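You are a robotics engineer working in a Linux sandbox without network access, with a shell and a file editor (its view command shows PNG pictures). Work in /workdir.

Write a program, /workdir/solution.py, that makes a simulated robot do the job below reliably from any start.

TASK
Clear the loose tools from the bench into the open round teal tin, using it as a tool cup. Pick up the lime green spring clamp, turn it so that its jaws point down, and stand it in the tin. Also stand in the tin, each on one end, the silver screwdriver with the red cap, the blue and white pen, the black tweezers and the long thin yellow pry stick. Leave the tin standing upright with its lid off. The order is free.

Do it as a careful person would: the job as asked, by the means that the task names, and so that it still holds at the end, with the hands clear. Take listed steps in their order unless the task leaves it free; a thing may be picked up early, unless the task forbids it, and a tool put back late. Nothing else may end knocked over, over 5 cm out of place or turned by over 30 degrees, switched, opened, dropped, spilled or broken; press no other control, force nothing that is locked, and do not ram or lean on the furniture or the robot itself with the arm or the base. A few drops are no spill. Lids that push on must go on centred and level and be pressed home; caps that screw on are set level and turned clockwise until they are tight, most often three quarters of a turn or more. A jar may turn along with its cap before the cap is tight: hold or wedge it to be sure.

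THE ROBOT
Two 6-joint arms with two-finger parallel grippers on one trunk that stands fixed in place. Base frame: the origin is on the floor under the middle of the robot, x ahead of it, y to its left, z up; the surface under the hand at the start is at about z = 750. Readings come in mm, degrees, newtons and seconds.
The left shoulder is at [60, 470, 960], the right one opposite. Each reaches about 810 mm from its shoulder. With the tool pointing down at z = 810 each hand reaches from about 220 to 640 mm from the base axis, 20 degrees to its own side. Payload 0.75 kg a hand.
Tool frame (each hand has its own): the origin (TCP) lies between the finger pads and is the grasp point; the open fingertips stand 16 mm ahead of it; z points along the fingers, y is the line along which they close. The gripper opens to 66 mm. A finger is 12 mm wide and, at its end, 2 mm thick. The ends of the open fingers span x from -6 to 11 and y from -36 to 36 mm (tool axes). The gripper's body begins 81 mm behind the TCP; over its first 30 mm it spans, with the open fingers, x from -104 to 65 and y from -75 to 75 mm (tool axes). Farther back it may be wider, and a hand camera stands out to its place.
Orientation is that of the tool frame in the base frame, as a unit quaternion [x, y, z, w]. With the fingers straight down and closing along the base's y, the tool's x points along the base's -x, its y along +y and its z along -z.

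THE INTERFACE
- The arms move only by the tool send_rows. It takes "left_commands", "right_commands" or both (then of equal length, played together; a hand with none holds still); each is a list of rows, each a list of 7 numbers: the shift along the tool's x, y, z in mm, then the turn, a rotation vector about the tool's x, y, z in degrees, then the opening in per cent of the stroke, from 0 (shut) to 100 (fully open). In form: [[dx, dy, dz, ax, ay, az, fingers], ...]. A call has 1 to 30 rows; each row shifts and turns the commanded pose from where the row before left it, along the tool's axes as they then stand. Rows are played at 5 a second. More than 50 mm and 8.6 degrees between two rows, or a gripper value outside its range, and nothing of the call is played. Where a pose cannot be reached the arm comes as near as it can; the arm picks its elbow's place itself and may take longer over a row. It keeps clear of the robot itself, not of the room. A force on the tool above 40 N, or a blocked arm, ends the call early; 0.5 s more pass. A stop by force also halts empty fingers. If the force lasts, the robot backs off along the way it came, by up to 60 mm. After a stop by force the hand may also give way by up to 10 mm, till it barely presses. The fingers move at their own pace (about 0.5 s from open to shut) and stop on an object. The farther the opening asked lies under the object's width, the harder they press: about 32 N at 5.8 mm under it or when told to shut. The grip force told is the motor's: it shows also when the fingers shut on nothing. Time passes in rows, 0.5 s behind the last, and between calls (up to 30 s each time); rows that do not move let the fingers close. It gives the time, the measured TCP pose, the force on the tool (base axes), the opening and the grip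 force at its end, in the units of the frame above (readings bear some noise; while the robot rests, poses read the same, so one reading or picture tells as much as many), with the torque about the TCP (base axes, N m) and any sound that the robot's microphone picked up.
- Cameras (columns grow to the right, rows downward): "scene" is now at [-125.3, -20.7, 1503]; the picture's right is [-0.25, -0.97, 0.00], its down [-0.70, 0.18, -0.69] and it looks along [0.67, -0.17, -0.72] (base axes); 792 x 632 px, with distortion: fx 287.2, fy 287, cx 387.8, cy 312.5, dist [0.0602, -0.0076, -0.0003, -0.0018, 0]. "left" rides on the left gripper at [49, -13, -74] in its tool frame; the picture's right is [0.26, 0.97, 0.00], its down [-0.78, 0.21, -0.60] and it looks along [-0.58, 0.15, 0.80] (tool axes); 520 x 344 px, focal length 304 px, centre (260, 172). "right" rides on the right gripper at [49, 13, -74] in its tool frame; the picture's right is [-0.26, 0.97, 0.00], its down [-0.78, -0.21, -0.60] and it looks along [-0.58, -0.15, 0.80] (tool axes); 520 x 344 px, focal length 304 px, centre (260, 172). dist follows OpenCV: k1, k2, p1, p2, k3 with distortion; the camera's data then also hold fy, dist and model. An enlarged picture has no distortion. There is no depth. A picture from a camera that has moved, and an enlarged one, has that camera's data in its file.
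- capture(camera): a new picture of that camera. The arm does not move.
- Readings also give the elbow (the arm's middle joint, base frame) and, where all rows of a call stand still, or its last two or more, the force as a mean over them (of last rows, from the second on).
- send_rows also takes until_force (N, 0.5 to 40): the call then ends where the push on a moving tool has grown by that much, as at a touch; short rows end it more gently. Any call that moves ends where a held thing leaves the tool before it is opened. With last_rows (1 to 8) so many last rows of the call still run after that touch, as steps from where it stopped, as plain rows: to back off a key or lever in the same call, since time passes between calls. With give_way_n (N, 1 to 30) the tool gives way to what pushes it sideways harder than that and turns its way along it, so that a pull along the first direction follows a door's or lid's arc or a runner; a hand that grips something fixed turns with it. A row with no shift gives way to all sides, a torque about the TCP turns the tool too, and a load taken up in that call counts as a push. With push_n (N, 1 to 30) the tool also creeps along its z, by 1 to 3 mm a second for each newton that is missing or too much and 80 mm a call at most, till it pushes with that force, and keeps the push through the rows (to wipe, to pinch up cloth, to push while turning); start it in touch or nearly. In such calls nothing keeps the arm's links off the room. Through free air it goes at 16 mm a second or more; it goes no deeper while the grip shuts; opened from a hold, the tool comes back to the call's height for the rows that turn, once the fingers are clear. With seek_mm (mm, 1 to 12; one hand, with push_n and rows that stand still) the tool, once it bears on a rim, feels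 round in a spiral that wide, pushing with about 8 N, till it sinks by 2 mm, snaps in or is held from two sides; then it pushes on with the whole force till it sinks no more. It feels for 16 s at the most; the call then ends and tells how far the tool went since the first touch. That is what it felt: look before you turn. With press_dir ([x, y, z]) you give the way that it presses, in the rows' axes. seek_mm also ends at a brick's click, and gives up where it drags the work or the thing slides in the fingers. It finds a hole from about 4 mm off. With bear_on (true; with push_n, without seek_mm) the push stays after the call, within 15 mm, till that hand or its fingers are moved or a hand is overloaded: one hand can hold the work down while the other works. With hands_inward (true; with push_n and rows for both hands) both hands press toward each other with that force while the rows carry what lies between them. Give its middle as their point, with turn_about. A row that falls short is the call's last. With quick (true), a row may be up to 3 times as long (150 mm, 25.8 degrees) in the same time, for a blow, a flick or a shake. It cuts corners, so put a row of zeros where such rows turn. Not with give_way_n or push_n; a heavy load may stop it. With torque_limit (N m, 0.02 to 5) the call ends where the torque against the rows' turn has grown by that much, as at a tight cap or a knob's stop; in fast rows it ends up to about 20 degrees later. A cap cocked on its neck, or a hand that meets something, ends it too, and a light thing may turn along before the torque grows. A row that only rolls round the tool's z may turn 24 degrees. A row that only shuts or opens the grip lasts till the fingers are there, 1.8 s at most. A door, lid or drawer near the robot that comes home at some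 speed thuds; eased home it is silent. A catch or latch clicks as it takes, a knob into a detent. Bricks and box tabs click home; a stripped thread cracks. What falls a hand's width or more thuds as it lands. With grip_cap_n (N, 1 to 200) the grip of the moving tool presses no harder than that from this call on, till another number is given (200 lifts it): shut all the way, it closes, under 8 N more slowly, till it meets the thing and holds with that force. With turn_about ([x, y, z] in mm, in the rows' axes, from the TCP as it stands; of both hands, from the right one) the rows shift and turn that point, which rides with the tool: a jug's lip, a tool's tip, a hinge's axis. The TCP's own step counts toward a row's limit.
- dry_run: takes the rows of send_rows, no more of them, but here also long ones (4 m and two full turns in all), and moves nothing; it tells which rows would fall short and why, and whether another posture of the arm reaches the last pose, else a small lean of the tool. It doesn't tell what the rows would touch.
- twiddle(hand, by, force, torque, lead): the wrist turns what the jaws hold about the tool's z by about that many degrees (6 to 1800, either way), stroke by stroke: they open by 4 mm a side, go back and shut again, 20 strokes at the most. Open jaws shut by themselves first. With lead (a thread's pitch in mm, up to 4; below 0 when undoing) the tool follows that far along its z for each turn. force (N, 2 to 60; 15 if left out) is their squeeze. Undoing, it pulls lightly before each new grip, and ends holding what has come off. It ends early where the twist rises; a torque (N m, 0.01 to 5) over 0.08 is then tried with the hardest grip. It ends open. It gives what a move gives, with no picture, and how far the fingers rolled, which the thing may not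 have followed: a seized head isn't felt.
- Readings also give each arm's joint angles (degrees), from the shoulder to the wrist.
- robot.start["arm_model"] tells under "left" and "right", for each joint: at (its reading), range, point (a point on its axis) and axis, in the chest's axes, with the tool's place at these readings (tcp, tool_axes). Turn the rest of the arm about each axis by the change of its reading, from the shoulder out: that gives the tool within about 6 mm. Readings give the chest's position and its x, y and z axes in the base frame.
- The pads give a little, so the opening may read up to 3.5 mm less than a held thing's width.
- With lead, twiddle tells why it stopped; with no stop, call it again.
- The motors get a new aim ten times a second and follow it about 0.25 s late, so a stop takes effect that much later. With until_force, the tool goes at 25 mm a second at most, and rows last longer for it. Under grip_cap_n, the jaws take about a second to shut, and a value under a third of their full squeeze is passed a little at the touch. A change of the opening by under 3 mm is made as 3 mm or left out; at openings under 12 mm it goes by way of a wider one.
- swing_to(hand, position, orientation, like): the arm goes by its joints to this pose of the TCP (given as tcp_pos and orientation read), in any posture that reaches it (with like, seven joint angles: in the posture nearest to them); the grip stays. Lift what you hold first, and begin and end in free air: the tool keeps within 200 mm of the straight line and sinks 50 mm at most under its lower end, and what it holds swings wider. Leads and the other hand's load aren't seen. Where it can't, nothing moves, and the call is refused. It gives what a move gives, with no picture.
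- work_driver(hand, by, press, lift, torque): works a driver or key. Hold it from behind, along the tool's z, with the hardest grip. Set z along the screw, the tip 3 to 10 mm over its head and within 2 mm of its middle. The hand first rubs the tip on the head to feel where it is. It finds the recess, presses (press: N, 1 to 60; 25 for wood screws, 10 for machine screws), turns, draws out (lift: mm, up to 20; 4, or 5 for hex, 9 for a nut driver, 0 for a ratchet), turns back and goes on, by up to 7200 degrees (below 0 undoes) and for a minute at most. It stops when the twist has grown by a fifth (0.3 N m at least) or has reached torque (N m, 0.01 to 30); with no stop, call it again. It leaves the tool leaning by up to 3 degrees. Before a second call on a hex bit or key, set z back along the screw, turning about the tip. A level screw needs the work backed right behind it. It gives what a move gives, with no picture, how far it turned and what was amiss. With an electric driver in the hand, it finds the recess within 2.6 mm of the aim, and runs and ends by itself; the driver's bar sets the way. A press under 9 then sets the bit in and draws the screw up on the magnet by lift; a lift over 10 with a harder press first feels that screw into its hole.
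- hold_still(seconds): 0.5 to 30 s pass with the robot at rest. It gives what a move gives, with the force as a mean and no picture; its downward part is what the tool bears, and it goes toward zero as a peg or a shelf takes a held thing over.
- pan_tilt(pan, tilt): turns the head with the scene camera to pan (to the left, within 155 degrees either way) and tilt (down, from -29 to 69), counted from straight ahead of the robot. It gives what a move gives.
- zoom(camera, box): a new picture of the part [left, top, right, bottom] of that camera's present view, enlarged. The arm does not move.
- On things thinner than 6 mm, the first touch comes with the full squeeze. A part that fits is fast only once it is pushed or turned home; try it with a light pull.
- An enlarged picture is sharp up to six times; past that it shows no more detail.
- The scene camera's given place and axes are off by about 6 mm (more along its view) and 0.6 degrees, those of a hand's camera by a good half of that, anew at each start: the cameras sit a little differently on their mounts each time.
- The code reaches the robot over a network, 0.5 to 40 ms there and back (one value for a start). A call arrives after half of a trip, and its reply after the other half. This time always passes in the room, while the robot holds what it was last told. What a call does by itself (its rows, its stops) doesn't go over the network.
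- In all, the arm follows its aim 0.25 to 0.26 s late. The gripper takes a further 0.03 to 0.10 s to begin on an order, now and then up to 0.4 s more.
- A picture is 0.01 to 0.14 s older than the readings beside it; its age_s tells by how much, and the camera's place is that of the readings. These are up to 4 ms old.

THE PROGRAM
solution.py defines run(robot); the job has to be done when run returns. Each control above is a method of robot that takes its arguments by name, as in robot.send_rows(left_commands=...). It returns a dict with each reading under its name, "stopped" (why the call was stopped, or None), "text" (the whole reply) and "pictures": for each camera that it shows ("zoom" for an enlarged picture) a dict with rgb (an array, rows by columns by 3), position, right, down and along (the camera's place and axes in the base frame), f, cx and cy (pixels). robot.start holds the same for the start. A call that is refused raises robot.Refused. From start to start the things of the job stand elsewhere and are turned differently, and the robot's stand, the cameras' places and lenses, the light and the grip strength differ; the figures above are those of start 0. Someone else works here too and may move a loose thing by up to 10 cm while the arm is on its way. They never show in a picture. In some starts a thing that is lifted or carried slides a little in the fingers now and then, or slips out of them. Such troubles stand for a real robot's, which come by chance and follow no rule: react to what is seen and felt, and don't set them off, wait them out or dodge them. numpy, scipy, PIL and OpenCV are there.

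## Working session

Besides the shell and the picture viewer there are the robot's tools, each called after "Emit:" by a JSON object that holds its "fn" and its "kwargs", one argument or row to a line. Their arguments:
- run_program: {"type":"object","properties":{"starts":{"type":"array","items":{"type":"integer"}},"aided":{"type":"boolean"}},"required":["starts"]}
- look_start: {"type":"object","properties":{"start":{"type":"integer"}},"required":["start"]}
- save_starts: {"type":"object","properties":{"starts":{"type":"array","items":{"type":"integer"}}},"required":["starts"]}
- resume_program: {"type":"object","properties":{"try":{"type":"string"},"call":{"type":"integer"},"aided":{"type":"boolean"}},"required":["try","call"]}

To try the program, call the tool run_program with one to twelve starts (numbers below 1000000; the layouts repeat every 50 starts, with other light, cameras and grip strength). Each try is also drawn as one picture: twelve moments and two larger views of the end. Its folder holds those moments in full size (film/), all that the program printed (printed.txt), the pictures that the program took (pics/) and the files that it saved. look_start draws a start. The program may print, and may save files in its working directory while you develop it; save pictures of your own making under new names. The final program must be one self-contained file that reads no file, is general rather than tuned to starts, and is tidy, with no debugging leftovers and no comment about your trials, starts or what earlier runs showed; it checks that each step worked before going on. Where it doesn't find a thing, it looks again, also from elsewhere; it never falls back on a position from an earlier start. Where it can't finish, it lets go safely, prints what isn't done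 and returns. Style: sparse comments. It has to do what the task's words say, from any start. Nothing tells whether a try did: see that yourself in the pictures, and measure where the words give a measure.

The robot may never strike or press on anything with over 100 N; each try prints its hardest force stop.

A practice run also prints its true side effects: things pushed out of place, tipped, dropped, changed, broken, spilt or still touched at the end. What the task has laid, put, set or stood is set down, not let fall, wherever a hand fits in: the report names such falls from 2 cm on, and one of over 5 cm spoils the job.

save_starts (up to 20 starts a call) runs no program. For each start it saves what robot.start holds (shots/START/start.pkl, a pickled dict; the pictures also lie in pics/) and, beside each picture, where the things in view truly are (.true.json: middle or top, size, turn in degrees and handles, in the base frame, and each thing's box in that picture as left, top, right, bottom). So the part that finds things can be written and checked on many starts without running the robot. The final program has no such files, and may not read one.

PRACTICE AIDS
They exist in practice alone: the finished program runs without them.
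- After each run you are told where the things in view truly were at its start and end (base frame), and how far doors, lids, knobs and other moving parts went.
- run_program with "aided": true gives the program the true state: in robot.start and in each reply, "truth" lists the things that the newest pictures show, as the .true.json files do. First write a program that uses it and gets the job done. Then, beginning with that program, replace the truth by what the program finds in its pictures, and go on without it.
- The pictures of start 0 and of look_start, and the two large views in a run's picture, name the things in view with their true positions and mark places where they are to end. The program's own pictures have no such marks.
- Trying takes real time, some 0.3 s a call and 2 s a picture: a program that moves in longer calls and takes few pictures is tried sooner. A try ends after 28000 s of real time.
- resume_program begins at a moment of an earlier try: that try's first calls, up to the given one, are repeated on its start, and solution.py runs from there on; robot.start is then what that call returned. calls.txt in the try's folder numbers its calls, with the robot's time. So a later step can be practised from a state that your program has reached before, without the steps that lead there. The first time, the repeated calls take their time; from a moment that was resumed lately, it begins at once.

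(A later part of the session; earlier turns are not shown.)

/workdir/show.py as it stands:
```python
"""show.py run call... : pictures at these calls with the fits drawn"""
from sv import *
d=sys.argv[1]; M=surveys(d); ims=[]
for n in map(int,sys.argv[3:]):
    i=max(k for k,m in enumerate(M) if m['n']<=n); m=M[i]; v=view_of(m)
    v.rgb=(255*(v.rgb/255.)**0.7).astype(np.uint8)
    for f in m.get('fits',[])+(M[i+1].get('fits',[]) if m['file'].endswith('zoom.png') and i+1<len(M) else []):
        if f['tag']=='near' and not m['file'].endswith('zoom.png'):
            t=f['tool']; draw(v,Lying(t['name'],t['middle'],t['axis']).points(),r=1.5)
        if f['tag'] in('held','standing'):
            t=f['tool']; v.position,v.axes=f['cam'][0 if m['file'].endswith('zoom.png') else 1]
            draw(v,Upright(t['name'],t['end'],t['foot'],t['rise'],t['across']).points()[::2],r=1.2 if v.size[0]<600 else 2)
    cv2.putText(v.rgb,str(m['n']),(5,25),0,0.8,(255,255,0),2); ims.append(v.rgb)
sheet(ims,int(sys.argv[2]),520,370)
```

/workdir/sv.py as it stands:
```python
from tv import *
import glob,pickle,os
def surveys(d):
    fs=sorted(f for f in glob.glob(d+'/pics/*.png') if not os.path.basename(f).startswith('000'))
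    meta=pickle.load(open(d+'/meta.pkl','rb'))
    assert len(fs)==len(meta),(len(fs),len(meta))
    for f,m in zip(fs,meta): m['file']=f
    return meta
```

```bash
cd /workdir && ls runs/021_start59/pics | grep png | tail -60 | tr '\n' ' '; python show.py runs/021_start59 3 403 404 436 437 441 444; sed -n 300,345p runs/021_start59/trace.txt | cut -c1-200; cat src/plan.py
```

```text
413_scene.png 414_zoom.png 415_zoom.png 417_left.png 420_left.png 435_zoom.png 437_right.png 439_zoom.png 440_right.png 443_zoom.png 444_right.png 477_zoom.png 478_right.png 481_scene.png 482_zoom.png 483_zoom.png 485_left.png 487_scene.png 488_zoom.png 489_zoom.png 491_left.png 493_scene.png 494_zoom.png 495_zoom.png 497_left.png 499_scene.png 500_zoom.png 501_zoom.png 503_right.png 506_right.png 509_right.png 512_right.png 543_scene.png 544_zoom.png 545_zoom.png 547_left.png 550_left.png 562_zoom.png 564_right.png 567_zoom.png 568_right.png 571_zoom.png 572_right.png 604_zoom.png 605_right.png 609_scene.png 610_zoom.png 611_zoom.png 613_left.png 615_scene.png 616_zoom.png 617_zoom.png 619_left.png 621_scene.png 622_zoom.png 623_zoom.png 625_left.png 627_scene.png 628_zoom.png 629_zoom.png 407 l feel<lower_in  p [631.3 117.5 926.6] cmd-p [-0.9 -0.9 -5.5] F [5.2 -0.7 3.9] w 5.1/0 g 33 q [  17   56   59   95   61 -100]
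408 l feel<lower_in  p [630.8 116.4 922.7] cmd-p [-0.9 -0.7 -4.5] F [2.6 0.4 3.7] w 5.1/0 g 34 q [  17   56   59   96   61 -100]
409 l feel<lower_in  p [630.3 115.5 919.2] cmd-p [-0.9 -0.5 -3.9] F [2.5 -0.3 5.0] w 5.1/0 g 32 q [  17   57   59   96   61 -101]
410 l feel<lower_in  p [629.2 114.7 917.0] cmd-p [-0.5 -0.2 -4.5] F [6.2 -0.6 3.4] w 5.1/0 g 33 q [  17   57   59   96   61 -101]
411 l feel<lower_in  p [629.0 114.2 914.4] cmd-p [-0.8 0.1 -4.8] F [4.0 0.6 4.4] w 5.1/0 g 33 q [  17   57   59   96   61 -101]
412 l feel<lower_in  p [628.6 114.0 911.6] cmd-p [-1.0 0.1 -4.9] F [2.3 -0.2 4.6] w 5.1/0 g 33 q [  17   57   59   96   61 -102]
413 l feel<lower_in  p [628.2 113.5 908.7] cmd-p [-1.4 0.4 -4.9] F [4.7 -0.2 5.5] w 5.1/0 g 33 q [  17   57   60   97   61 -102]
414 l feel<lower_in  p [627.1 113.3 905.4] cmd-p [-1.2 0.4 -4.5] F [3.5 -0.4 3.9] w 5.1/0 g 33 q [  17   58   60   97   61 -103]
415 l feel<lower_in  p [626.2 113.9 902.9] cmd-p [-1.0 -0.6 -4.9] F [4.6 -0.2 4.1] w 5.1/0 g 33 q [  17   58   60   97   61 -104]
416 l feel<lower_in  p [625.5 113.1 899.2] cmd-p [-1.0 -0.5 -4.1] F [2.3 -0.5 4.0] w 5.1/0 g 33 q [  17   58   60   98   61 -104]
417 l feel<lower_in  p [624.8 112.6 896.7] cmd-p [-1.0 -0.5 -4.5] F [5.8 0.3 4.1] w 5.1/0 g 33 q [  17   58   61   98   61 -104]
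418 l feel<lower_in  p [624.2 112.0 893.6] cmd-p [-1.1 -0.4 -4.3] F [2.5 0.2 3.6] w 5.1/0 g 33 q [  17   58   61   98   61 -105]
419 l feel<lower_in  p [623.6 111.8 891.0] cmd-p [-1.2 -0.6 -4.6] F [2.7 0.6 4.4] w 5.1/0 g 33 q [  17   59   61   98   61 -105]
420 l feel<lower_in  p [622.8 111.3 888.3] cmd-p [-1.1 -0.5 -4.8] F [5.3 -0.6 3.4] w 5.1/0 g 33 q [  17   59   61   99   61 -106]
421 l feel<lower_in  p [622.2 110.8 885.1] cmd-p [-1.2 -0.4 -4.5] F [2.7 -0.1 4.1] w 5.1/0 g 33 q [  18   59   61   99   61 -106]
422 l feel<lower_in  p [621.2 109.9 881.0] cmd-p [-0.9 0.1 -3.3] F [-2.5 2.9 3.9] w 5.1/0 g 33 q [  18   60   61   99   61 -106]
423 l feel<lower_in  p [620.8 109.3 878.9] cmd-p [-0.9 0.4 -4.1] F [5.3 -1.0 1.6] w 5.1/0 g 33 q [  18   60   61   99   61 -107]
424 l feel<lower_in  p [620.0 108.9 877.0] cmd-p [-0.8 0.7 -5.1] F [5.4 -0.1 3.2] w 5.1/0 g 33 q [  18   60   61  100   61 -107]
425 l feel<lower_in  p [619.7 109.0 874.2] cmd-p [-1.1 0.6 -5.2] F [4.8 -1.2 4.0] w 5.1/0 g 33 q [  18   60   62  100   61 -108]
426 l feel<lower_in  p [619.2 108.6 870.8] cmd-p [-1.3 0.9 -4.7] F [3.3 -0.4 4.3] w 5.1/0 g 33 q [  18   61   61  100   61 -108]
427 l feel<lower_in  p [618.5 108.4 867.3] cmd-p [-1.3 0.8 -4.1] F [1.3 0.5 4.5] w 5.1/0 g 33 q [  18   61   62  100   61 -108]
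428 l feel<lower_in  p [617.9 108.6 865.5] cmd-p [-1.5 0.2 -5.2] F [2.2 0.0 3.7] w 5.1/0 g 33 q [  18   61   62  100   61 -109]
429 l feel<lower_in  p [618.2 108.6 865.2] cmd-p [-2.5 -0.3 -7.8] F [4.5 -0.6 5.7] w 5.1/0 g 33 q [  18   61   62  101   61 -109]
430 l feel<lower_in  p [618.7 108.4 865.0] cmd-p [-4.1 -0.5 -10.5] F [5.2 -0.7 5.2] w 5.1/0 g 33 q [  18   61   62  101   61 -109]
431 l feel<lower_in  p [618.7 108.8 864.6] cmd-p [-5.4 -0.9 -13.0] F [7.5 -1.4 5.9] w 5.1/0 g 33 q [  18   61   62  102   61 -110]
432 l grip<stand     p [617.9 109.2 864.4] cmd-p [-4.6 -1.3 -2.8] F [20.9 -6.4 -1.3] w 5.1/0 g 33 q [  18   61   63  102   61 -110]
433 l grip<stand     p [617.9 109.4 864.7] cmd-p [-4.6 -1.5 -3.1] F [-2.1 1.0 0.4] w 23.0/23 g 0 q [  18   61   63  102   61 -110]
434 l line<stand     p [610.9 136.8 889.9] cmd-p [1.0 2.7 21.6] F [20.9 -6.5 -10.7] w 23.0/23 g 0 q [  15   55   69  101   64 -110]
435 l line<stand     p [600.8 179.6 922.2] cmd-p [0.2 3.3 20.4] F [19.4 -5.6 -8.7] w 23.0/23 g 0 q [  11   48   77   98   68 -109]
438 r travel<park    p [301.3 -485.2 1003.7] cmd-p [-2.8 -2.8 1.5] F [11.2 -0.2 2.3] w 65.9/66 g 0 q [ -4 -28 128   1  70   0]
439 l travel<park    p [302.1 487.1 1003.6] cmd-p [-3.2 1.2 1.7] F [11.4 -0.3 3.9] w 65.9/66 g 0 q [ -5 -28 128   1  70  -1]
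443 l travel<pick    p [600.7 182.6 811.9] cmd-p [2.6 -2.0 -0.9] F [-22.9 10.3 1.7] w 65.9/66 g 0 q [ 24  52  56  13  57 141]
445 l travel<park    p [302.1 486.4 1003.4] cmd-p [-3.6 1.6 1.8] F [11.3 -1.0 3.0] w 65.9/66 g 0 q [ -5 -28 128   1  70  -1]
449 l travel<pick    p [598.6 181.6 812.2] cmd-p [3.5 -2.0 -1.2] F [-20.5 10.0 2.8] w 65.9/66 g 0 q [ 26  51  59   8  54 156]
451 l travel<park    p [301.3 487.2 1003.3] cmd-p [-2.8 0.8 1.9] F [11.7 -0.3 3.2] w 65.9/66 g 0 q [ -5 -28 128   1  70  -1]
455 l travel<pick    p [599.2 181.5 809.9] cmd-p [2.8 -1.9 1.1] F [-21.9 10.6 3.0] w 65.9/66 g 0 q [ 26  51  60   9  53 156]
457 l travel<park    p [303.6 487.5 1003.0] cmd-p [-5.1 0.5 2.2] F [12.9 -0.4 3.4] w 65.9/66 g 0 q [ -5 -27 128   1  70  -1]
461 r travel<pick    p [581.1 -172.9 819.1] cmd-p [-0.2 -0.1 -6.9] F [-21.1 -12.4 -0.2] w 65.9/66 g 0 q [31 52 55 -4 62 20]
463 r line<pick      p [568.9 -174.3 793.1] cmd-p [3.4 1.0 17.0] F [23.2 13.7 -6.6] w 32.1/32 g 0 q [32 51 61 -6 56 26]
464 r line<pick      p [566.7 -174.8 782.9] cmd-p [-2.0 -4.5 -9.0] F [-9.7 -6.1 2.8] w 32.1/32 g 0 q [32 52 61 -5 56 26]
466 r line<pick      p [566.6 -179.2 792.1] cmd-p [2.8 -1.4 16.3] F [21.8 12.9 -6.7] w 32.1/32 g 0 q [32 50 63 -6 56 27]
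467 r line<pick      p [563.6 -179.3 782.1] cmd-p [-3.8 -2.9 -10.4] F [4.0 1.6 5.1] w 32.1/32 g 0 q [32 51 63 -6 55 28]
469 r line<pick      p [569.1 -178.3 793.1] cmd-p [5.7 0.6 20.2] F [-1.3 0.2 -6.9] w 32.1/32 g 0 q [31 51 61 -5 57 27]
470 r line<pick      p [569.2 -178.5 784.4] cmd-p [-1.8 -4.9 -10.0] F [1.6 1.6 4.5] w 32.1/32 g 0 q [31 52 61 -6 56 27]
472 r line<feel      p [569.2 -178.9 782.5] cmd-p [-1.6 -4.3 -9.7] F [-2.0 -0.8 3.5] w 32.1/32 g 0 q [31 52 61 -6 56 27]
473 r feel<pick      p [569.1 -178.6 779.9] cmd-p [-1.5 -4.9 -9.1] F [-1.8 -0.4 5.3] w 32.1/32 g 0 q [31 52 61 -6 56 27]


# ---------------------------------------------------------------- planning

# The head of a tool is its jaws or its point. "grips" gives, for head down (1) and tail down (-1), how far
# above the lower end it is held. They go in by length and are held high, so that the hand stays above the rest.
TOOLS = {
    "clamp": dict(length=77, half_width=17, height=10, opening=52, grips={1: 70}, tilts=(17, 33)),
    "tweezers": dict(length=112, half_width=5, height=8, opening=30, grips={1: 92, -1: 86}, tilts=(12, 33)),
    "stick": dict(length=124, half_width=3, height=5, opening=26, grips={1: 107, -1: 104}, tilts=(12, 33)),
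    "screwdriver": dict(length=128, half_width=5, height=9, opening=30, grips={1: 107}, tilts=(12, 33)),
    "pen": dict(length=136, half_width=5, height=10, opening=32, grips={1: 116, -1: 114}, tilts=(12, 33)),
}
CLAMP_ARM = ((0, 31, 77), (2.5, 4.5, 15))
AZIMUTHS = (45, 52, 60, 68, 76, 84)
CHART_CORNER, CHART_CELL, CHART_SIZE = np.array([190.0, -600.0, BENCH]), 6.0, (112, 216, 36)
EQUIPMENT_HEIGHT = 126
OUT_OF_REACH = 100.0


class Lying:
    """A tool flat on the bench: its middle and the direction from its tail to its head."""

    def __init__(self, name, middle, axis):
        self.name, self.spec = name, TOOLS[name]
        self.middle = np.array([middle[0], middle[1], BENCH + self.spec["height"] / 2])
        self.axis = unit([axis[0], axis[1], 0.0])

    def gap(self, points):
        """Distance of points from the tool's outline, seen from above."""
        d = (points - self.middle)[..., :2]
        along = np.clip(d @ self.axis[:2], -self.spec["length"] / 2, self.spec["length"] / 2)
        return np.linalg.norm(d - along[..., None] * self.axis[:2], axis=-1) - self.spec["half_width"]

    def points(self):
        return self.middle + np.linspace(-0.5, 0.5, 9)[:, None] * self.spec["length"] * self.axis


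class Upright:
    """A tool on its end: its foot, the direction up along it and, for the clamp, the direction across it."""

    def __init__(self, name, end, foot, rise, across=None):
        self.name, self.spec, self.end = name, TOOLS[name], end
        self.foot, self.rise, self.across = foot, unit(rise), across
        self.thickness = min(self.spec["half_width"], 5)

    def points(self):
        along = np.arange(2, self.spec["length"] + 1, 4.0)[:, None]
        line = self.foot + along * self.rise
        if self.name != "clamp":
            return line
        spread = np.interp(along, *CLAMP_ARM) * self.across
        return np.concatenate([line - spread, line, line + spread])


def pillar_gap(points, centre, radius, top):
    side = np.linalg.norm(points[..., :2] - centre[:2], axis=-1) - radius
    above = points[..., 2] - top
    return np.where((side > 0) & (above > 0), np.hypot(side, above), np.maximum(side, above))


def chart_value(chart, points):
    cells = np.clip(np.rint((points - CHART_CORNER) / CHART_CELL).astype(int), 0, np.array(CHART_SIZE) - 1)
    return chart[tuple(np.moveaxis(cells, -1, 0)[:chart.ndim])]


class Bench:
    """What is known of the work area. Room is a chart of the distance from the edge of the free top,
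    and headroom one of the distance from the equipment."""

    def __init__(self):
        self.tin = self.lid = self.room = self.headroom = None
        self.lying, self.standing = {}, {}

    def contents(self, above=-np.inf):
        """Points along the tools in the tin, and the tools' half thickness there."""
        rows = [np.append(p, t.thickness) for t in self.standing.values() for p in t.points() if p[2] > above]
        rows = np.array(rows).reshape(-1, 4)
        return rows[:, :3], rows[:, 3]

    def top(self):
        return self.contents()[0][:, 2].max(initial=TIN_RIM)

    def gap(self, points, crowded=False):
        """Distance of points from the robot's stand, the equipment and the tin.
        Crowded adds the room that the tools will take up when the tin is full."""
        x, z = points[..., 0], points[..., 2]
        gap = np.minimum(np.maximum(x - 200, z - 850), chart_value(self.headroom, points))
        gap = np.minimum(gap, pillar_gap(points, self.tin, TIN_RADIUS + 2, TIN_RIM))
        if crowded:
            fan = np.interp(z, (TIN_RIM, TIN_RIM + 45), (TIN_RADIUS, 56))
            gap = np.minimum(gap, pillar_gap(points, self.tin, fan, TIN_FLOOR + 125))
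        return gap

    def flat_gap(self, points, but):
        """Distance, seen from above, from the lid and from the lying tools but one."""
        gaps = [t.gap(points) for name, t in self.lying.items() if name != but]
        if self.lid is not None:
            gaps.append(np.linalg.norm(points[..., :2] - self.lid[:2], axis=-1) - LID_RADIUS)
        return np.min(gaps, axis=0) if gaps else np.full(points.shape[:-1], np.inf)


def placed(points, p, R):
    return p[..., None, :] + points @ np.swapaxes(R, -1, -2)


def contents_gap(bench, p, R, opening):
    points, radius = bench.contents(above=TIN_RIM)
    if not len(points):
        return np.full(p.shape[:-1], np.inf)
    return (box_gap(np.concatenate(hand_boxes(opening)), (points[::2] - p[..., None, :]) @ R) - radius[::2]).min(-1)


def hand_gap(bench, p, R, opening, crowded=False):
    fingers, body = (placed(box_points(boxes), p, R) for boxes in hand_boxes(opening))
    gap = np.minimum(bench.gap(fingers, crowded).min(-1), bench.gap(body, crowded).min(-1))
    gap = np.minimum(gap, contents_gap(bench, p, R, opening) - 6)
    return np.minimum(gap, body[..., 2].min(-1) - BENCH - 4)


class Grasp:
    """Tilt leans the fingers toward the end that will be the foot, roll leans them sideways,
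    and skew is an angle to the tool that the closing fingers take up by turning it.
    Foot and toward are the held tool's foot and its direction toward the foot, in the tool frame."""

    def __init__(self, hand, name, end, reach, tilt, roll=0, skew=0, opening=0, cost=0):
        self.hand, self.name, self.end, self.reach = hand, name, end, reach
        self.tilt, self.roll, self.skew, self.opening, self.cost = tilt, roll, skew, opening, cost
        self.toward, up = turn("y", -tilt) @ [1, 0, 0], turn("y", -tilt) @ [0, 0, -1]
        lift = TOOLS[name]["height"] / 2 - tip_height(tilt, 0, 0)
        self.foot = FINGERTIP + lift * up + reach * self.toward

    def pose(self, tool):
        return grasp_pose(tool, self.end, self.reach, self.tilt, self.roll, self.skew, self.opening)

    def load(self):
        return self.foot - np.linspace(0, 1, 7)[:, None] * TOOLS[self.name]["length"] * self.toward

    def hanging(self, p, R):
        return Upright(self.name, self.end, p + R @ self.foot, -R @ self.toward, R[:, 1])

    def upright(self, azimuth, lean):
        """Orientation that points the held tool down, its top leaning by the level vector lean."""
        level = aligning(self.toward, [1, 0, 0])
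        return spin(np.cross(UP, lean)) @ turn("z", SIDE[self.hand] * azimuth) @ turn("y", 90) @ level


def tip_height(tilt, roll, opening):
    """Height of the middle between the fingertips when the lowest corner touches the bench."""
    return 6 * np.abs(np.sin(np.radians(tilt))) + (opening / 2 + 2) * np.abs(np.sin(np.radians(roll)))


def grasp_pose(tool, end, reach, tilt, roll, skew, opening):
    end, reach = np.asarray(end, float)[..., None], np.asarray(reach, float)[..., None]
    toward = end * tool.axis
    spot = tool.middle + (tool.spec["length"] / 2 - reach) * toward
    spot[..., 2] = BENCH + tip_height(tilt, roll, opening)
    R = turn("z", bearing(toward) + skew) @ turn("x", 180 + np.asarray(roll)) @ turn("y", tilt)
    return spot - R @ FINGERTIP, R


def strain(q):
    """Cost of a posture near the ends of the arm's reach."""
    return np.maximum(0, 45 - q[..., 2]) * 0.15 + np.maximum(0, 32 - q[..., 4]) * 0.25


def best_grasps(bench, tool, hand, final, count, crowded=False, misses=0, spare=8):
    """Grasps in order of cost: final ones suit the tin, the others only serve to move the tool.
    After misses, awkward grasps cost more and the choice varies."""
    spec = tool.spec
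    if final:
        holds, tilts = list(spec["grips"].items()), np.linspace(*spec["tilts"], 4)
        rolls, skews = (-12, -6, 0, 6, 12), (-24, -12, 0, 12, 24)
    else:
        spots = (32,) if tool.name == "clamp" else spec["length"] * np.array([0.3, 0.5, 0.7])
        holds = [(end, s if end > 0 else spec["length"] - s) for end in (1, -1) for s in spots]
        tilts, rolls, skews = (-44, -36, -24, -12, 0, 12, 24, 33), (-18, -12, -6, 0, 6, 12, 18), (-42, -28, -14, 0, 14, 28, 42)
    grid = np.array([(e, r, t, a, s) for e, r in holds for t in tilts for a in rolls for s in skews], float)
    end, reach, tilt, roll, skew = grid.T
    base = spec["opening"] - (12 if tool.name == "clamp" and not final else 0)
    openings = np.minimum(base + 0.5 * np.abs(skew), 64)
    p, R = grasp_pose(tool, end, reach, tilt, roll, skew, openings)
    q, above = ik(hand, p, R), ik(hand, p + 50 * UP, R)
    ok = np.flatnonzero(in_range(q, 3) & in_range(above, 2))
    cost = (1 + misses) * (0.014 * roll**2 + 0.003 * skew**2) + misses * RANDOM.random(len(grid)) + strain(q)
    cost += 0.03 * np.abs(tilt - tilts[1]) + 0.4 * (end < 0) if final else 0.03 * np.abs(tilt) + 0.02 * np.abs(reach - spec["length"] / 2)
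    found = []
    for i in ok[np.argsort(cost[ok])]:
        if len(found) >= count and cost[i] > found[count - 1].cost:
            break
        gap = hand_gap(bench, p[i] + np.outer([0, 25, 50], UP), R[i], openings[i], crowded).min()
        tips = placed(box_points(hand_boxes(openings[i])[0]), p[i], R[i])
        room = bench.flat_gap(tips[tips[:, 2] < BENCH + 14], tool.name).min()
        if gap > spare and room > spare - 5:
            total = cost[i] + 0.2 * max(0, 24 - gap) + 0.3 * max(0, 12 - room)
            found.append(Grasp(hand, tool.name, *grid[i], openings[i], total))
            found.sort(key=lambda g: g.cost)
    return found[:count]


def path_strain(q, margin=0.0):
    """Cost of the worst of the postures along the first axis."""
    beyond = overreach(q, margin)
    return (strain(q) + beyond + OUT_OF_REACH * (beyond > 0)).max(0)


def azimuth_costs(bench, grasp):
    """For each side from which the hand may come at the tin, how hard that is for the arm."""
    spots = bench.tin + np.array([[-15, 0, 3], [12, 0, 3], [0, 0, 70], [-10, 0, 150], [25, 0, 150]])
    R = np.array([grasp.upright(azimuth, np.array([12.0, 0, 0])) for azimuth in AZIMUTHS])
    return path_strain(ik(grasp.hand, spots[:, None] - R @ grasp.foot, R), 4) + 0.04 * np.abs(np.array(AZIMUTHS) - 64)


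def free_lines(bench, name, blocked):
    """The clearest straight lines into the tin: their feet, leans, directions and costs."""
    floor = np.append(bench.tin[:2], TIN_FLOOR)
    radius = min(TOOLS[name]["half_width"], 4.5)
    leans = np.array([size * heading(way) for size in (5, 10, 15, 20) for way in range(-90, 91, 15)])
    steps = np.arange(-20, 21, 2.5)
    feet = np.array([(x, y, 0) for x in steps for y in steps if np.hypot(x, y) < TIN_BORE - radius - 3])
    foot, lean = np.repeat(feet, len(leans), 0), np.tile(leans, (len(feet), 1))
    rise = spin(np.cross(UP, lean)) @ UP
    mouth = (foot + rise * (TIN_RIM - TIN_FLOOR) / rise[:, 2:])[:, :2]
    wall = TIN_BORE - radius - np.maximum(np.linalg.norm(foot, axis=1) - 2, np.linalg.norm(mouth, axis=1))
    cost = 1.2 * np.maximum(0, 7 - wall) + 5 * np.maximum(0, 4 - wall) + 0.06 * np.linalg.norm(foot - [-4, 0, 0], axis=1)
    cost += 0.012 * np.abs(bearing(lean)) + 0.1 * np.maximum(0, 10 - np.linalg.norm(lean, axis=1))
    for tool in bench.standing.values():
        points = tool.points()
        apart = np.linalg.norm(np.cross(points - (floor + foot)[:, None], rise[:, None]), axis=-1) - tool.thickness - radius
        apart = (apart + np.maximum(0, TIN_FLOOR + 10 - points[:, 2])).min(1)
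        cost += (1.5 if tool.name == "clamp" else 0.6) * np.maximum(0, 7 - apart)
    for spot in blocked:
        cost += 0.8 * np.maximum(0, 10 - np.linalg.norm(np.cross(spot - floor - foot, rise), axis=-1))
    best = np.argsort(cost)[:300]
    return floor + foot[best], lean[best], rise[best], cost[best]


def clamp_lines(bench, away, blocked):
    """Lines straight down for the clamp, which is to lean flat on the far wall."""
    foot = np.append(bench.tin[:2], TIN_FLOOR) + np.array([3, -1, -5, 7])[:, None] * away
    cost = np.arange(4.0) + sum(np.maximum(0, 8 - np.linalg.norm((spot - foot)[:, :2], axis=1)) for spot in blocked)
    return foot, np.tile(12 * away, (4, 1)), np.tile(UP, (4, 1)), cost


def way_in(bench, grasp, blocked):
    """A way into the tin for the held tool: its foot's place on the floor, the hand's orientation and the way up."""
    lines = None if grasp.name == "clamp" else free_lines(bench, grasp.name, blocked)
    lifts = np.linspace(0, bench.top() + 30 - TIN_FLOOR, 4)
    options = []
    for azimuth in AZIMUTHS:
        foot, lean, rise, cost = lines or clamp_lines(bench, heading(SIDE[grasp.hand] * azimuth), blocked)
        R = grasp.upright(azimuth, lean)
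        p = foot - R @ grasp.foot
        gap = np.min([contents_gap(bench, p + lift * rise, R, 12) for lift in (3, 15, 30)], 0)
        gap = np.minimum(gap, chart_value(bench.headroom, placed(box_points(hand_boxes(40)[1]), p, R)).min(-1) - 8)
        total = cost + 0.4 * np.maximum(0, 8 - gap) + 0.04 * abs(azimuth - 64)
        total += path_strain(ik(grasp.hand, p + lifts[:, None, None] * rise, R))
        i = total.argmin()
        options.append((total[i], foot[i], R[i], rise[i]))
    return min(options, key=lambda option: option[0])[1:]


def best_final(bench, tool, **options):
    grasps = [grasp for hand in SIDE for grasp in best_grasps(bench, tool, hand, True, 3, **options)]
    for grasp in grasps:
        grasp.cost += azimuth_costs(bench, grasp).min()
    return min((g for g in grasps if g.cost < OUT_OF_REACH), key=lambda g: g.cost, default=None)


def hemmed_in(bench, tool):
    """Whether the tool would be hard to get at with the tin full."""
    if np.linalg.norm(tool.middle - bench.tin) > 220:
        return False
    grasps = [g for hand in SIDE for g in best_grasps(bench, tool, hand, False, 1, crowded=True)]
    return min((g.cost for g in grasps), default=np.inf) > 7


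def best_relay(bench, tool, crowded=False, **options):
    """The cost, a grasp, and a free place to lay the tool from which it can be taken to the tin."""
    spec = tool.spec
    grid = np.stack(np.meshgrid(np.arange(280, 640, 20.0), np.arange(-320, 420, 25.0), np.arange(0, 360, 15.0)), -1).reshape(-1, 3)
    middles, axes = np.c_[grid[:, :2], np.full(len(grid), tool.middle[2])], heading(grid[:, 2])
    points = middles[:, None] + np.linspace(-0.5, 0.5, 7)[:, None] * spec["length"] * axes[:, None]
    room = np.minimum(bench.flat_gap(points, tool.name), pillar_gap(points, bench.tin, TIN_RADIUS + 15, TIN_RIM))
    room = np.minimum(room, chart_value(bench.room, points)).min(-1) - spec["half_width"]
    free = room > 14
    spots = Lying(tool.name, tool.middle, tool.axis)
    spots.middle, spots.axis = middles[free], axes[free]
    layout = 0.08 * np.maximum(0, 40 - room[free]) + 0.003 * np.linalg.norm(spots.middle - tool.middle, axis=1)

    def cost_of(grasp, crowded):
        p, R = grasp_pose(spots, grasp.end, grasp.reach, grasp.tilt, 0, 0, spec["opening"])
        q = ik(grasp.hand, p, R)
        cost = np.where(in_range(q, 7) & in_range(ik(grasp.hand, p + 50 * UP, R), 5), strain(q - [0, 0, 8, 0, 0, 0]), np.inf)
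        ok = np.isfinite(cost)
        gap = np.minimum(*(hand_gap(bench, p[ok] + lift * UP, R[ok], spec["opening"], crowded) for lift in (0, 45)))
        cost[ok] += np.where(gap > 16, 0.15 * np.maximum(0, 36 - gap), np.inf)
        return cost

    # Where the tin is out of reach from every place, a place nearer to it is a step forward.
    onward = 15 + 0.05 * np.linalg.norm(spots.middle - (bench.tin - [110, 0, 0]), axis=1)
    for hand in SIDE:
        for end, reach in spec["grips"].items():
            grasp = Grasp(hand, tool.name, end, reach, spec["tilts"][0] + 4)
            at_tin = azimuth_costs(bench, grasp).min()
            if at_tin < OUT_OF_REACH:
                onward = np.minimum(onward, at_tin + 0.4 * (end < 0) + cost_of(grasp, crowded))
    best = (np.inf, None, None)
    for grasp in [grasp for hand in SIDE for grasp in best_grasps(bench, tool, hand, False, 6, **options)]:
        total = grasp.cost + layout + onward + cost_of(grasp, False)
        if len(total) and total.min() < best[0]:
            i = total.argmin()
            best = (total[i], grasp, Lying(tool.name, spots.middle[i], spots.axis[i]))
    return best


def arm_balls(hand, q):
    """Centres and radii of balls that cover the forearm and the hand."""
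    elbow, wrist, p, R = arm_frames(hand, q)
    forearm = elbow[..., None, :] + np.linspace(0, 1, 7)[:, None] * (wrist - elbow)[..., None, :]
    parts = np.array([[0, 0, 0, 38], [0, 0, -45, 55], [0, 0, -96, 78], [-75, 0, -115, 42], [0, 0, -150, 50]], float)
    return np.concatenate([forearm, placed(parts[:, :3], p, R)], -2), np.concatenate([np.full(7, 45.0), parts[:, 3]])


def path_gap(bench, hand, path, opening, load, other):
    """How clear each posture is; other gives the balls of the other arm."""
    p, R = fk(hand, path)
    centres, radii = arm_balls(hand, path)
    tips = placed(box_points(hand_boxes(opening)[0][:1]), p, R)
    gap = np.minimum(hand_gap(bench, p, R, opening), bench.gap(centres[:, 2:7]).min(-1) - 35)
    gap = np.minimum(gap, tips[..., 2].min(-1) - BENCH - 8)
    gap = np.minimum(gap, (np.linalg.norm(centres[:, :, None] - other[0], axis=-1) - radii[:, None] - other[1]).min((1, 2)))
    if load is not None:
        held = placed(load, p, R)
        gap = np.minimum(gap, np.minimum(bench.gap(held), held[..., 2] - BENCH - 12).min(-1))
        points, _ = bench.contents(above=TIN_RIM)
        if len(points):
            gap = np.minimum(gap, np.linalg.norm(held[:, :, None] - points, axis=-1).min((1, 2)) - 12)
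    return gap


def joint_path(hand, stops):
    """Joint angles through the given stops, in steps that fit a row."""
    path = []
    for a, b in zip(stops, stops[1:]):
        p, R = fk(hand, a + np.linspace(0, 1, 41)[:, None] * (b - a))
        turns = np.linalg.norm(spin_of(np.swapaxes(R[:-1], 1, 2) @ R[1:]), axis=1)
        size = np.maximum(np.linalg.norm(np.diff(p, axis=0), axis=1) / 30, turns / 6.5).max()
        n = int(np.ceil(max(40 * size, np.abs(b - a).max() / 7, 1)))
        path += list(a + np.linspace(0, 1, n + 1)[1:, None] * (b - a))


def raised(hand, q, rise):
    """The posture q with the hand higher, and drawn in as far as that needs."""
    p, R = fk(hand, q)
    inward = unit((SHOULDER[hand] - p) * [1, 1, 0])
    for back in (0, 20, 50, 90):
        higher = ik(hand, p + rise * UP + back * inward, R)
        if in_range(higher) and np.abs(higher - q).max() < 80:
            return higher
    return q - [0, rise / 9, 0, 0, 0, 0]


def route(bench, hand, start, goal, opening, load, other):
    """The lowest way from start to goal that keeps clear; failing that, the clearest."""
    ends = path_gap(bench, hand, np.array([start, goal]), opening, load, other)
    enough = min(30, ends.min() - 2)
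    best = (-np.inf, None)
    rises = (0, 40, 80, 130, 190)
    for first, last in sorted(((a, b) for a in rises for b in rises), key=lambda r: max(r) + 0.3 * min(r)):
        stops = [start] + [raised(hand, q, rise) for q, rise in ((start, first), (goal, last)) if rise] + [goal]
        path = joint_path(hand, stops)
        gap = path_gap(bench, hand, path, opening, load, other)
        # Away from its ends a way must be well clear, however tight the ends are.
        p = fk(hand, path)[0]
        away = np.minimum(np.linalg.norm(p - p[0], axis=1), np.linalg.norm(p - p[-1], axis=1))
        spare = (gap - np.minimum(30, enough + 0.2 * away)).min()
        if spare >= 0:
            return path
        if spare > best[0]:
            best = (spare, path)
    return best[1]


def watch_posture(bench, hand, target):
    """A posture in which the free hand's camera sees the target from the side, between its open fingers."""
    offset = np.array([49.0, 13 * SIDE[hand], -74.0])
    sight = unit(FINGERTIP + [-6, 0, 0] - offset)
    best = (np.inf, None)
    for azimuth in (35, 45, 55, 65, 75, 85):
        for dip in (22, 30, 38):
            for distance in (260, 290, 330, 380):
                look = turn("z", SIDE[hand] * azimuth) @ turn("y", dip) @ [1, 0, 0]
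                R = turn("z", SIDE[hand] * azimuth) @ turn("y", 90 + dip + 30)
                R = aligning(R @ sight, look) @ R
                p = target - distance * look - R @ offset
                q = ik(hand, p, R)
                cost = strain(q) + 0.05 * abs(azimuth - 80) + 0.02 * distance + 0.08 * abs(dip - 38)
                if cost < best[0] and in_range(q, 3) and hand_gap(bench, p, R, 66, True) > 25:
                    best = (cost, q)
    return best[1]
```

View /workdir/v/a.png

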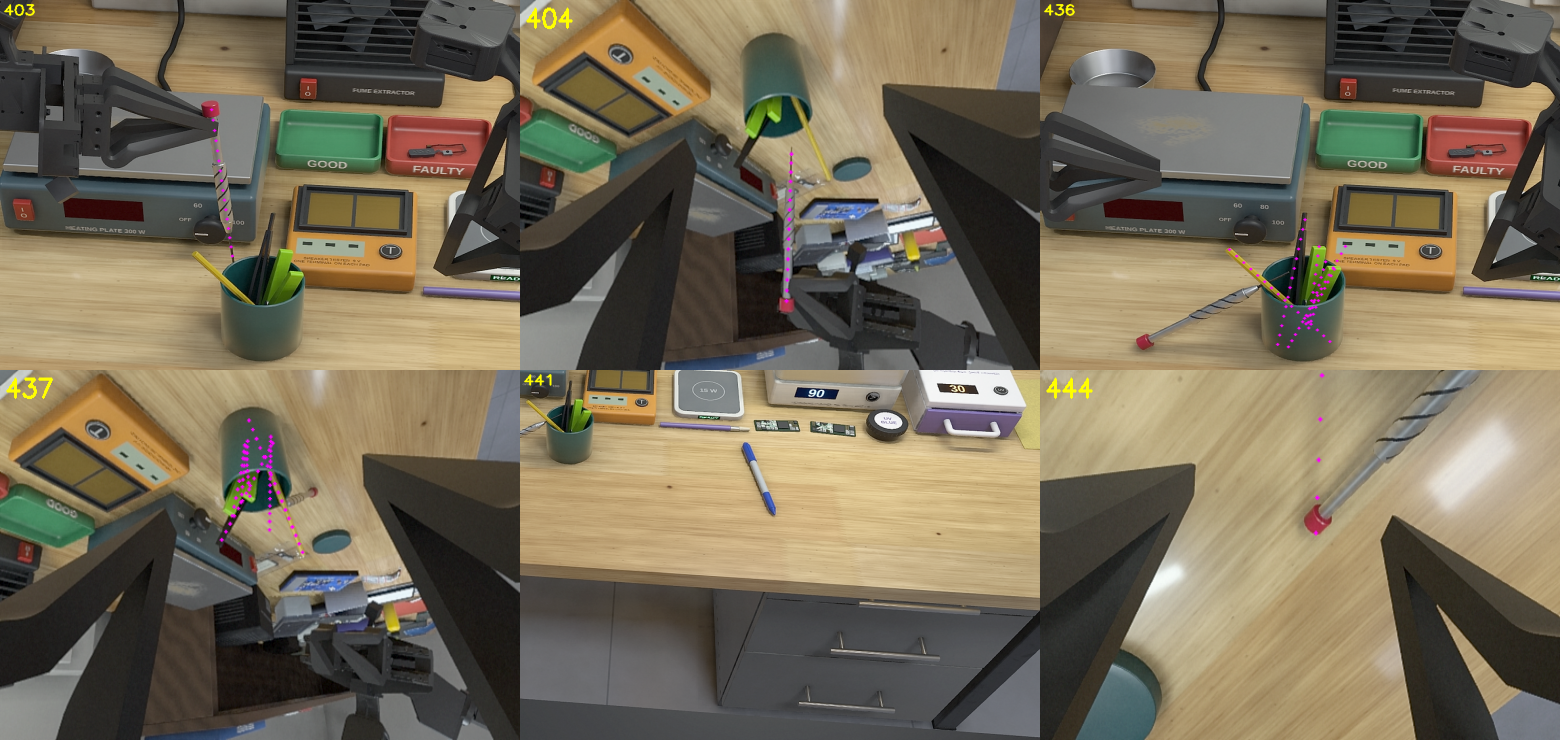

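```bash
cd /workdir && sed -n 468,482p runs/021_start59/calls.txt | cut -c1-220; cat src/dbg.py; cat src/exp.py
```

```text
468 609.0 s capture
469 610.0 s send_rows
470 610.9 s send_rows
471 611.0 s capture
472 611.8 s send_rows
473 612.5 s send_rows
474 613.2 s send_rows
475 613.9 s send_rows
476 614.6 s send_rows
477 615.3 s send_rows
478 616.0 s send_rows
479 616.7 s send_rows
480 617.4 s send_rows
481 618.1 s send_rows
482 619.0 s send_rows


import pickle, time, os, traceback
LOG = open('log.txt', 'w'); META = []; TRUTH = []; STATE = dict(n=0, t=0)
NAMES = dict(screwdriver='red capped screwdriver', pen='blue pen', tweezers='black tweezers', stick='yellow pry stick', clamp='lime spring clamp')
def fmt(x):
    if isinstance(x, (float, np.floating)): return '%.2f' % x
    if isinstance(x, np.ndarray): return '[' + ' '.join('%.1f' % v for v in x.ravel()) + ']'
    return str(x)
def log(*a): LOG.write('%3d ' % STATE['n'] + ' '.join(fmt(x) for x in a) + '\n'); LOG.flush()
class Spy:
    def __init__(self, robot): self.r = robot; self.start = robot.start; self.Refused = robot.Refused
    def __getattr__(self, name):
        def call(**k):
            reply = getattr(self.r, name)(**k); STATE['n'] += 1; STATE['t'] = reply.get('time_s', STATE['t'])
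            if name not in ('zoom', 'capture'):
                import re
                shape = re.sub(r'[-0-9.]+', '#', reply['text'])
                for line in shape.splitlines():
                    if line not in STATE.setdefault('lines', set()) and name == 'send_rows' and STATE['n'] > 2 or 'short' in line or 'reach' in line:
                        log('TEXT', reply['text'].splitlines()[shape.splitlines().index(line)][:300])
                    STATE['lines'].add(line)
            if reply.get('stopped'): log('STOP', reply['stopped'])
            if name in ('zoom', 'capture'):
                TRUTH[:] = reply.get('truth', [])
                META.append(dict(n=STATE['n'], truth=list(TRUTH), keys=[x for x in reply if x not in ('pictures', 'truth', 'text')]))
            return reply
        return call
def spy(owner, name, before=None, after=None):
    f = owner[name] if isinstance(owner, dict) else getattr(owner, name)
    def g(*a, **k):
        if before: before(*a, **k)
        r = f(*a, **k)
        if after: after(r, *a, **k)
        return r
    if isinstance(owner, dict): owner[name] = g
    else: setattr(owner, name, g)
def keep(tag, **k):
    if META: META[-1].setdefault('fits', []).append(dict(tag=tag, **k))
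def cams(views): return [(v.position, v.axes) for v in views]
def lean(t): return 'lean %.0f@%.0f' % (np.degrees(np.arccos(t.rise[2])), bearing(t.rise))
G = globals()
def a_near(r, views, tool, off, askew, on_wood=False):
    if not on_wood:
        log('  near', r[1], (r[0].middle - tool.middle)[:2], float(wrap(bearing(r[0].axis) - bearing(tool.axis)))); keep('near', tool=vars(r[0]), prior=vars(tool))
spy(G, 'lying_near', after=a_near)
def a_any(r, view, name, allowed): STATE.setdefault('any', []).append('%s %.2f' % (name[:3], r[1]))
spy(G, 'lying_anywhere', after=a_any)
def a_tin(r, views, seeds): STATE.setdefault('any', []).append('tin %.2f' % r[1]); STATE['tin'] = r[1]
spy(G, 'tin_near', after=a_tin)
spy(G, 'find_lid', after=lambda r, v: STATE.setdefault('any', []).append('lid %.2f' % r[1]))
def a_survey(r, job):
    b = job.bench
    log('SURVEY t=%.0f' % STATE['t'], ', '.join(STATE.pop('any', [])), 'tin', b.tin, *[n[:3] + fmt(np.array([*t.middle[:2], bearing(t.axis)])) for n, t in b.lying.items()])
    keep('survey', tin=b.tin, lid=b.lid, lying={n: vars(t) for n, t in b.lying.items()})
    if not os.path.exists('bench.pkl') and b.room is not None:
        pickle.dump(dict(tin=b.tin, lid=b.lid, lying={n: (t.middle, t.axis) for n, t in b.lying.items()}, room=b.room.astype(np.float16), headroom=b.headroom.astype(np.float16)), open('bench.pkl', 'wb'))
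spy(Job, 'survey', before=lambda j: STATE.pop('any', 0), after=a_survey)
spy(Job, 'pick', before=lambda j, g, t: log('PICK', t.name, g.hand, np.array([g.end, g.reach, g.tilt, g.roll, g.skew, g.cost])), after=lambda r, j, g, t: log('  lifted', j.arms[g.hand].width, 'grip z', j.taken[1][2] - g.pose(t)[0][2]))
spy(Job, 'relay', before=lambda j, g, t, s: log('RELAY to', s.middle[:2], float(bearing(s.axis))))
spy(Job, 'lay', before=lambda j, g, p, R: log('  lay', p))
def a_feel(r, arm, end, rise=UP, point=np.zeros(3), step=2.0):
    o = arm.p + arm.R @ point - end; log('  felt', bool(o[2] > 0), arm.p - STATE['p0'], 'astray', (o - rise * o[2] / rise[2])[:2], 'force', arm.force)
spy(Arm, 'feel', before=lambda arm, *a, **k: STATE.update(p0=arm.p), after=a_feel)
def a_align(r, view, tin): log('  align', r, 'tin', STATE['tin'], tin[:2], spin_of(view.axes @ STATE['cam'][1].T), view.position - STATE['cam'][0]); keep('align', cam=cams([view]), tin=tin)
spy(G, 'align_on_tin', before=lambda v, t: STATE.update(cam=(v.position, v.axes)), after=a_align)
def a_standing(r, views, tool, tin, off):
    log('    in', tool.name, r[1], r[0].foot - tin - [0, 0, 3], lean(r[0])); keep('standing', tool=vars(r[0]), prior=vars(tool), cam=cams(views), tin=tin)
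spy(G, 'standing_near', after=a_standing)
def a_held(r, views, tool, reach, tin, off, askew):
    log('  held', r[1], r[0].foot - tool.foot, '%.1f deg' % np.degrees(np.arccos(np.clip(r[0].rise @ tool.rise, -1, 1))), 'tin', STATE['tin']); keep('held', tool=vars(r[0]), prior=vars(tool), cam=cams(views), tin=tin, reach=reach)
spy(G, 'held_near', after=a_held)
def a_way(r, bench, grasp, blocked):
    STATE['floor'] = r[0]; log('  way', (r[0] - bench.tin)[:2], 'lean %.0f@%.0f' % (np.degrees(np.arccos(r[2][2])), bearing(r[2])), 'az %.0f' % bearing(r[1][:, 2]))
spy(G, 'way_in', after=a_way)
def a_lower(r, job, grasp, earlier, spot, blocked):
    arm = job.arms[grasp.hand]
    log('  DOWN' if r else '  NOT IN', (arm.p + arm.R @ grasp.foot if r else blocked[-1] if blocked else np.zeros(3)) - job.bench.tin - [0, 0, 3])
def b_sync(arm): STATE['c0'] = arm.command
def a_sync(r, arm):
    if arm.command is not STATE['c0']: log('RESYNC', arm.hand, STATE['c0'][0] - arm.command[0], spin_of(STATE['c0'][1] @ arm.command[1].T))
spy(Arm, 'resync', before=b_sync, after=a_sync)
spy(Job, 'lower_in', after=a_lower)
def a_route(r, bench, hand, start, goal, opening, load, other):
    gap = path_gap(bench, hand, r, opening, load, other)
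    if gap.min() < 8: log('  tight route', hand, gap[0], gap.min(), gap[-1])
spy(G, 'route', after=a_route)
TRACE = open('trace.txt', 'w')
def a_read(r, arm, reply):
    if hasattr(arm, 'command'):
        import inspect
        who = [f.function for f in inspect.stack(0)[2:7] if f.function not in ('g', 'send', 'follow')]
        TRACE.write('%3d %s %-14s p %s cmd-p %s F %s w %.1f/%.0f g %.0f q %s\n' % (STATE['n'], arm.hand[0], '<'.join(who[:2]), fmt(arm.p), fmt(STATE['cmd'] - arm.p), fmt(arm.force), arm.width, arm.opening, reply[arm.hand + '_finger_force'], np.round(arm.q).astype(int))); TRACE.flush()
spy(Arm, 'read', after=a_read)
spy(Arm, 'send', before=lambda arm, poses, *a, **k: STATE.update(cmd=poses[-1][0]))
_init = Setback.__init__
def _setback(self, *a): log('SETBACK', *a); _init(self, *a)
Setback.__init__ = _setback
_run = run
def run(robot):
    try: _run(Spy(robot))
    except Exception: log(traceback.format_exc()); print(traceback.format_exc()[-600:])
    finally:
        log('END t=%.0f' % STATE['t']); pickle.dump(META, open('meta.pkl', 'wb'))

def experiment(self):
    arm = self.arms['left']
    def show(tag): print(tag, fmt(arm.p), 'cmd-p', fmt(arm.command[0] - arm.p), fmt(spin_of(arm.command[1] @ arm.R.T)))
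    q0 = np.array([0, 0, 100, -10, 50, -10.]); q = np.array([10, 30, 50, 0, 60, 0.])
    def visit():
        arm.follow(joint_path(arm.hand, [arm.q, q0]), 66, fresh=True); arm.follow(joint_path(arm.hand, [arm.q, q]), 66, fresh=True); show('far')
    arm.follow(joint_path(arm.hand, [arm.q, PARK]), 66)
    visit(); visit()
    for k in range(2):
        if k: arm.follow(joint_path(arm.hand, [arm.q, PARK]), 66)
        p, R = fk('left', PARK)
        r = self.robot.swing_to(hand='left', position=list(p), orientation=list(Rotation.from_matrix(R).as_quat()), like=[-4, -28, 0, 128, 0, 70, 0])
        print([l for l in r['text'].splitlines() if ':' not in l[:30] or not l.startswith(('left_', 'right_', 'chest', 'head'))])
        arm.command = (p, R); arm.read(r); show('swung'); arm.command = (arm.p, arm.R)
        visit()
    p, R = arm.command
    arm.send([(p + [120, 0, 0], R)]); arm.command = (arm.p, arm.R); show('beyond')
    visit()
Job.run = experiment
Job.report = lambda self: None
```

```bash
cd /workdir && sed -n 426,442p runs/021_start59/calls.txt | cut -c1-220; head -3 runs/021_start59/calls.txt; cat src/kin.py | sed -n 1,131p
```

```text
426 539.0 s send_rows
427 539.8 s send_rows
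428 540.5 s send_rows
429 541.2 s send_rows
430 541.9 s send_rows
431 542.6 s send_rows
432 543.5 s send_rows
433 545.8 s send_rows
434 547.5 s send_rows
435 548.6 s send_rows
436 548.7 s zoom
437 548.9 s capture
438 555.9 s send_rows
439 560.6 s send_rows
440 560.6 s capture
441 560.7 s zoom
442 560.8 s zoom
1 3.0 s send_rows
2 6.9 s send_rows
3 8.1 s pan_tilt
import itertools

import cv2
import numpy as np
from scipy import ndimage
from scipy.spatial.transform import Rotation

# Lengths are in mm and angles in degrees, in the base frame unless noted.
BENCH = 750.0
UP = np.array([0.0, 0.0, 1.0])
TIN_RADIUS, TIN_BORE, TIN_FLOOR, TIN_RIM = 30.0, 28.0, BENCH + 3, BENCH + 62
LID_RADIUS, LID_TOP = 32.5, BENCH + 11

SIDE = {"left": -1.0, "right": 1.0}
SHOULDER = {"left": np.array([60.0, 470.0, 960.0]), "right": np.array([60.0, -470.0, 960.0])}
UPPER_ARM, FOREARM, HAND, CRANK = 305.94, 300.0, 200.0, 11.31
JOINT_LOW = np.array([-60.0, -60.0, 24.0, -165.0, 14.0, -170.0])
JOINT_HIGH = np.array([110.0, 66.0, 160.0, 165.0, 120.0, 170.0])
FINGERTIP = np.array([2.5, 0.0, 16.0])
PARK = np.array([-4.0, -28.0, 128.0, 0.0, 70.0, 0.0])
RANDOM = np.random.default_rng(0)


# ---------------------------------------------------------------- geometry

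def unit(v):
    v = np.asarray(v, float)
    return v / np.linalg.norm(v, axis=-1, keepdims=True)


def heading(deg):
    a = np.radians(deg)
    return np.stack([np.cos(a), np.sin(a), np.zeros_like(a)], -1)


def bearing(v):
    return np.degrees(np.arctan2(v[..., 1], v[..., 0]))


def wrap(deg):
    return (deg + 180) % 360 - 180


def turn(axis, deg):
    """Rotation matrices about a coordinate axis; deg may be an array."""
    a = np.radians(np.asarray(deg, float))
    i = "xyz".index(axis)
    j, k = (i + 1) % 3, (i + 2) % 3
    R = np.zeros(a.shape + (3, 3))
    R[..., i, i] = 1
    R[..., j, j] = R[..., k, k] = np.cos(a)
    R[..., k, j] = np.sin(a)
    R[..., j, k] = -np.sin(a)
    return R


def spin(rotvec_deg):
    return Rotation.from_rotvec(np.radians(rotvec_deg)).as_matrix()


def spin_of(R):
    return np.degrees(Rotation.from_matrix(R).as_rotvec())


def aligning(a, b):
    """The shortest rotation that takes direction a to direction b."""
    a, b = unit(a), unit(b)
    axis = np.cross(a, b)
    sine = np.linalg.norm(axis)
    return spin(axis / max(sine, 1e-9) * np.degrees(np.arctan2(sine, a @ b)))


def arm_frames(hand, q):
    """Elbow, wrist, TCP and tool orientation at the joint angles q."""
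    q, s = np.asarray(q, float), SIDE[hand]
    yaw = turn("z", s * q[..., 0])
    fore = yaw @ turn("y", q[..., 1] + q[..., 2])
    R = fore @ turn("z", s * q[..., 3]) @ turn("y", q[..., 4]) @ turn("z", s * q[..., 5])
    elbow = SHOULDER[hand] + UPPER_ARM * (yaw @ turn("y", q[..., 1] + CRANK))[..., 2]
    wrist = elbow + FOREARM * fore[..., 2]
    return elbow, wrist, wrist + HAND * R[..., 2], R


def fk(hand, q):
    return arm_frames(hand, q)[2:]


def ik(hand, p, R):
    """Elbow-up joint angles; a pose out of reach gives an almost stretched arm, which in_range rejects."""
    s = SIDE[hand]
    w = p - HAND * R[..., 2] - SHOULDER[hand]
    far = np.linalg.norm(w, axis=-1)
    d = np.clip(far, 50, UPPER_ARM + FOREARM - 2.2)
    az = bearing(w)
    lift = np.degrees(np.arccos(w[..., 2] / far) - np.arccos((UPPER_ARM**2 + d * d - FOREARM**2) / (2 * UPPER_ARM * d)))
    bend = np.degrees(np.arccos((d * d - UPPER_ARM**2 - FOREARM**2) / (2 * UPPER_ARM * FOREARM)))
    M = np.swapaxes(turn("z", az) @ turn("y", lift + bend), -1, -2) @ R
    roll = np.degrees(np.arctan2(M[..., 1, 2], M[..., 0, 2]))
    pitch = np.degrees(np.arccos(np.clip(M[..., 2, 2], -1, 1)))
    twist = np.degrees(np.arctan2(M[..., 2, 1], -M[..., 2, 0]))
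    return np.stack([s * az, lift - CRANK, bend + CRANK, s * roll, pitch, s * twist], -1)


def overreach(q, margin=0.0):
    return np.maximum(0, np.maximum(JOINT_LOW - q, q - JOINT_HIGH) + margin).sum(-1)


def in_range(q, margin=0.0):
    return overreach(q, margin) == 0


def hand_boxes(opening):
    """Boxes round the fingers and round the gripper's body: rows of x from, x to, half width, z from, z to."""
    h = opening / 2
    fingers = [(-5, 9, h + 4, 10, 16), (-9, 11, h + 8, 2, 10), (-14, 13, h + 14, -12, 2),
               (-18, 16, h + 21, -25, -12), (-22, 20, h + 27, -40, -25), (-30, 31, h + 32, -81, -40)]
    body = [(-28, 28, 75, -111, -81), (30, 68, 10, -110, -88), (-108, -30, 22, -138, -96), (-32, 32, 36, -235, -111)]
    return np.array(fingers, float), np.array(body, float)


def box_points(boxes):
    return np.array([(x, y, z) for x0, x1, half, z0, z1 in boxes for x in (x0, x1) for z in (z0, z1)
                     for y in np.linspace(-half, half, 2 + int(half / 22))])


def box_gap(boxes, points):
    """Distance of points, given in the tool frame, from the nearest box."""
    x, y, z = (points[..., i, None] for i in range(3))
    x0, x1, half, z0, z1 = boxes.T
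    outside = np.stack([np.maximum(x0 - x, x - x1), np.abs(y) - half, np.maximum(z0 - z, z - z1)])
    return (np.linalg.norm(np.maximum(outside, 0), axis=0) + np.minimum(outside.max(0), 0)).min(-1)
```

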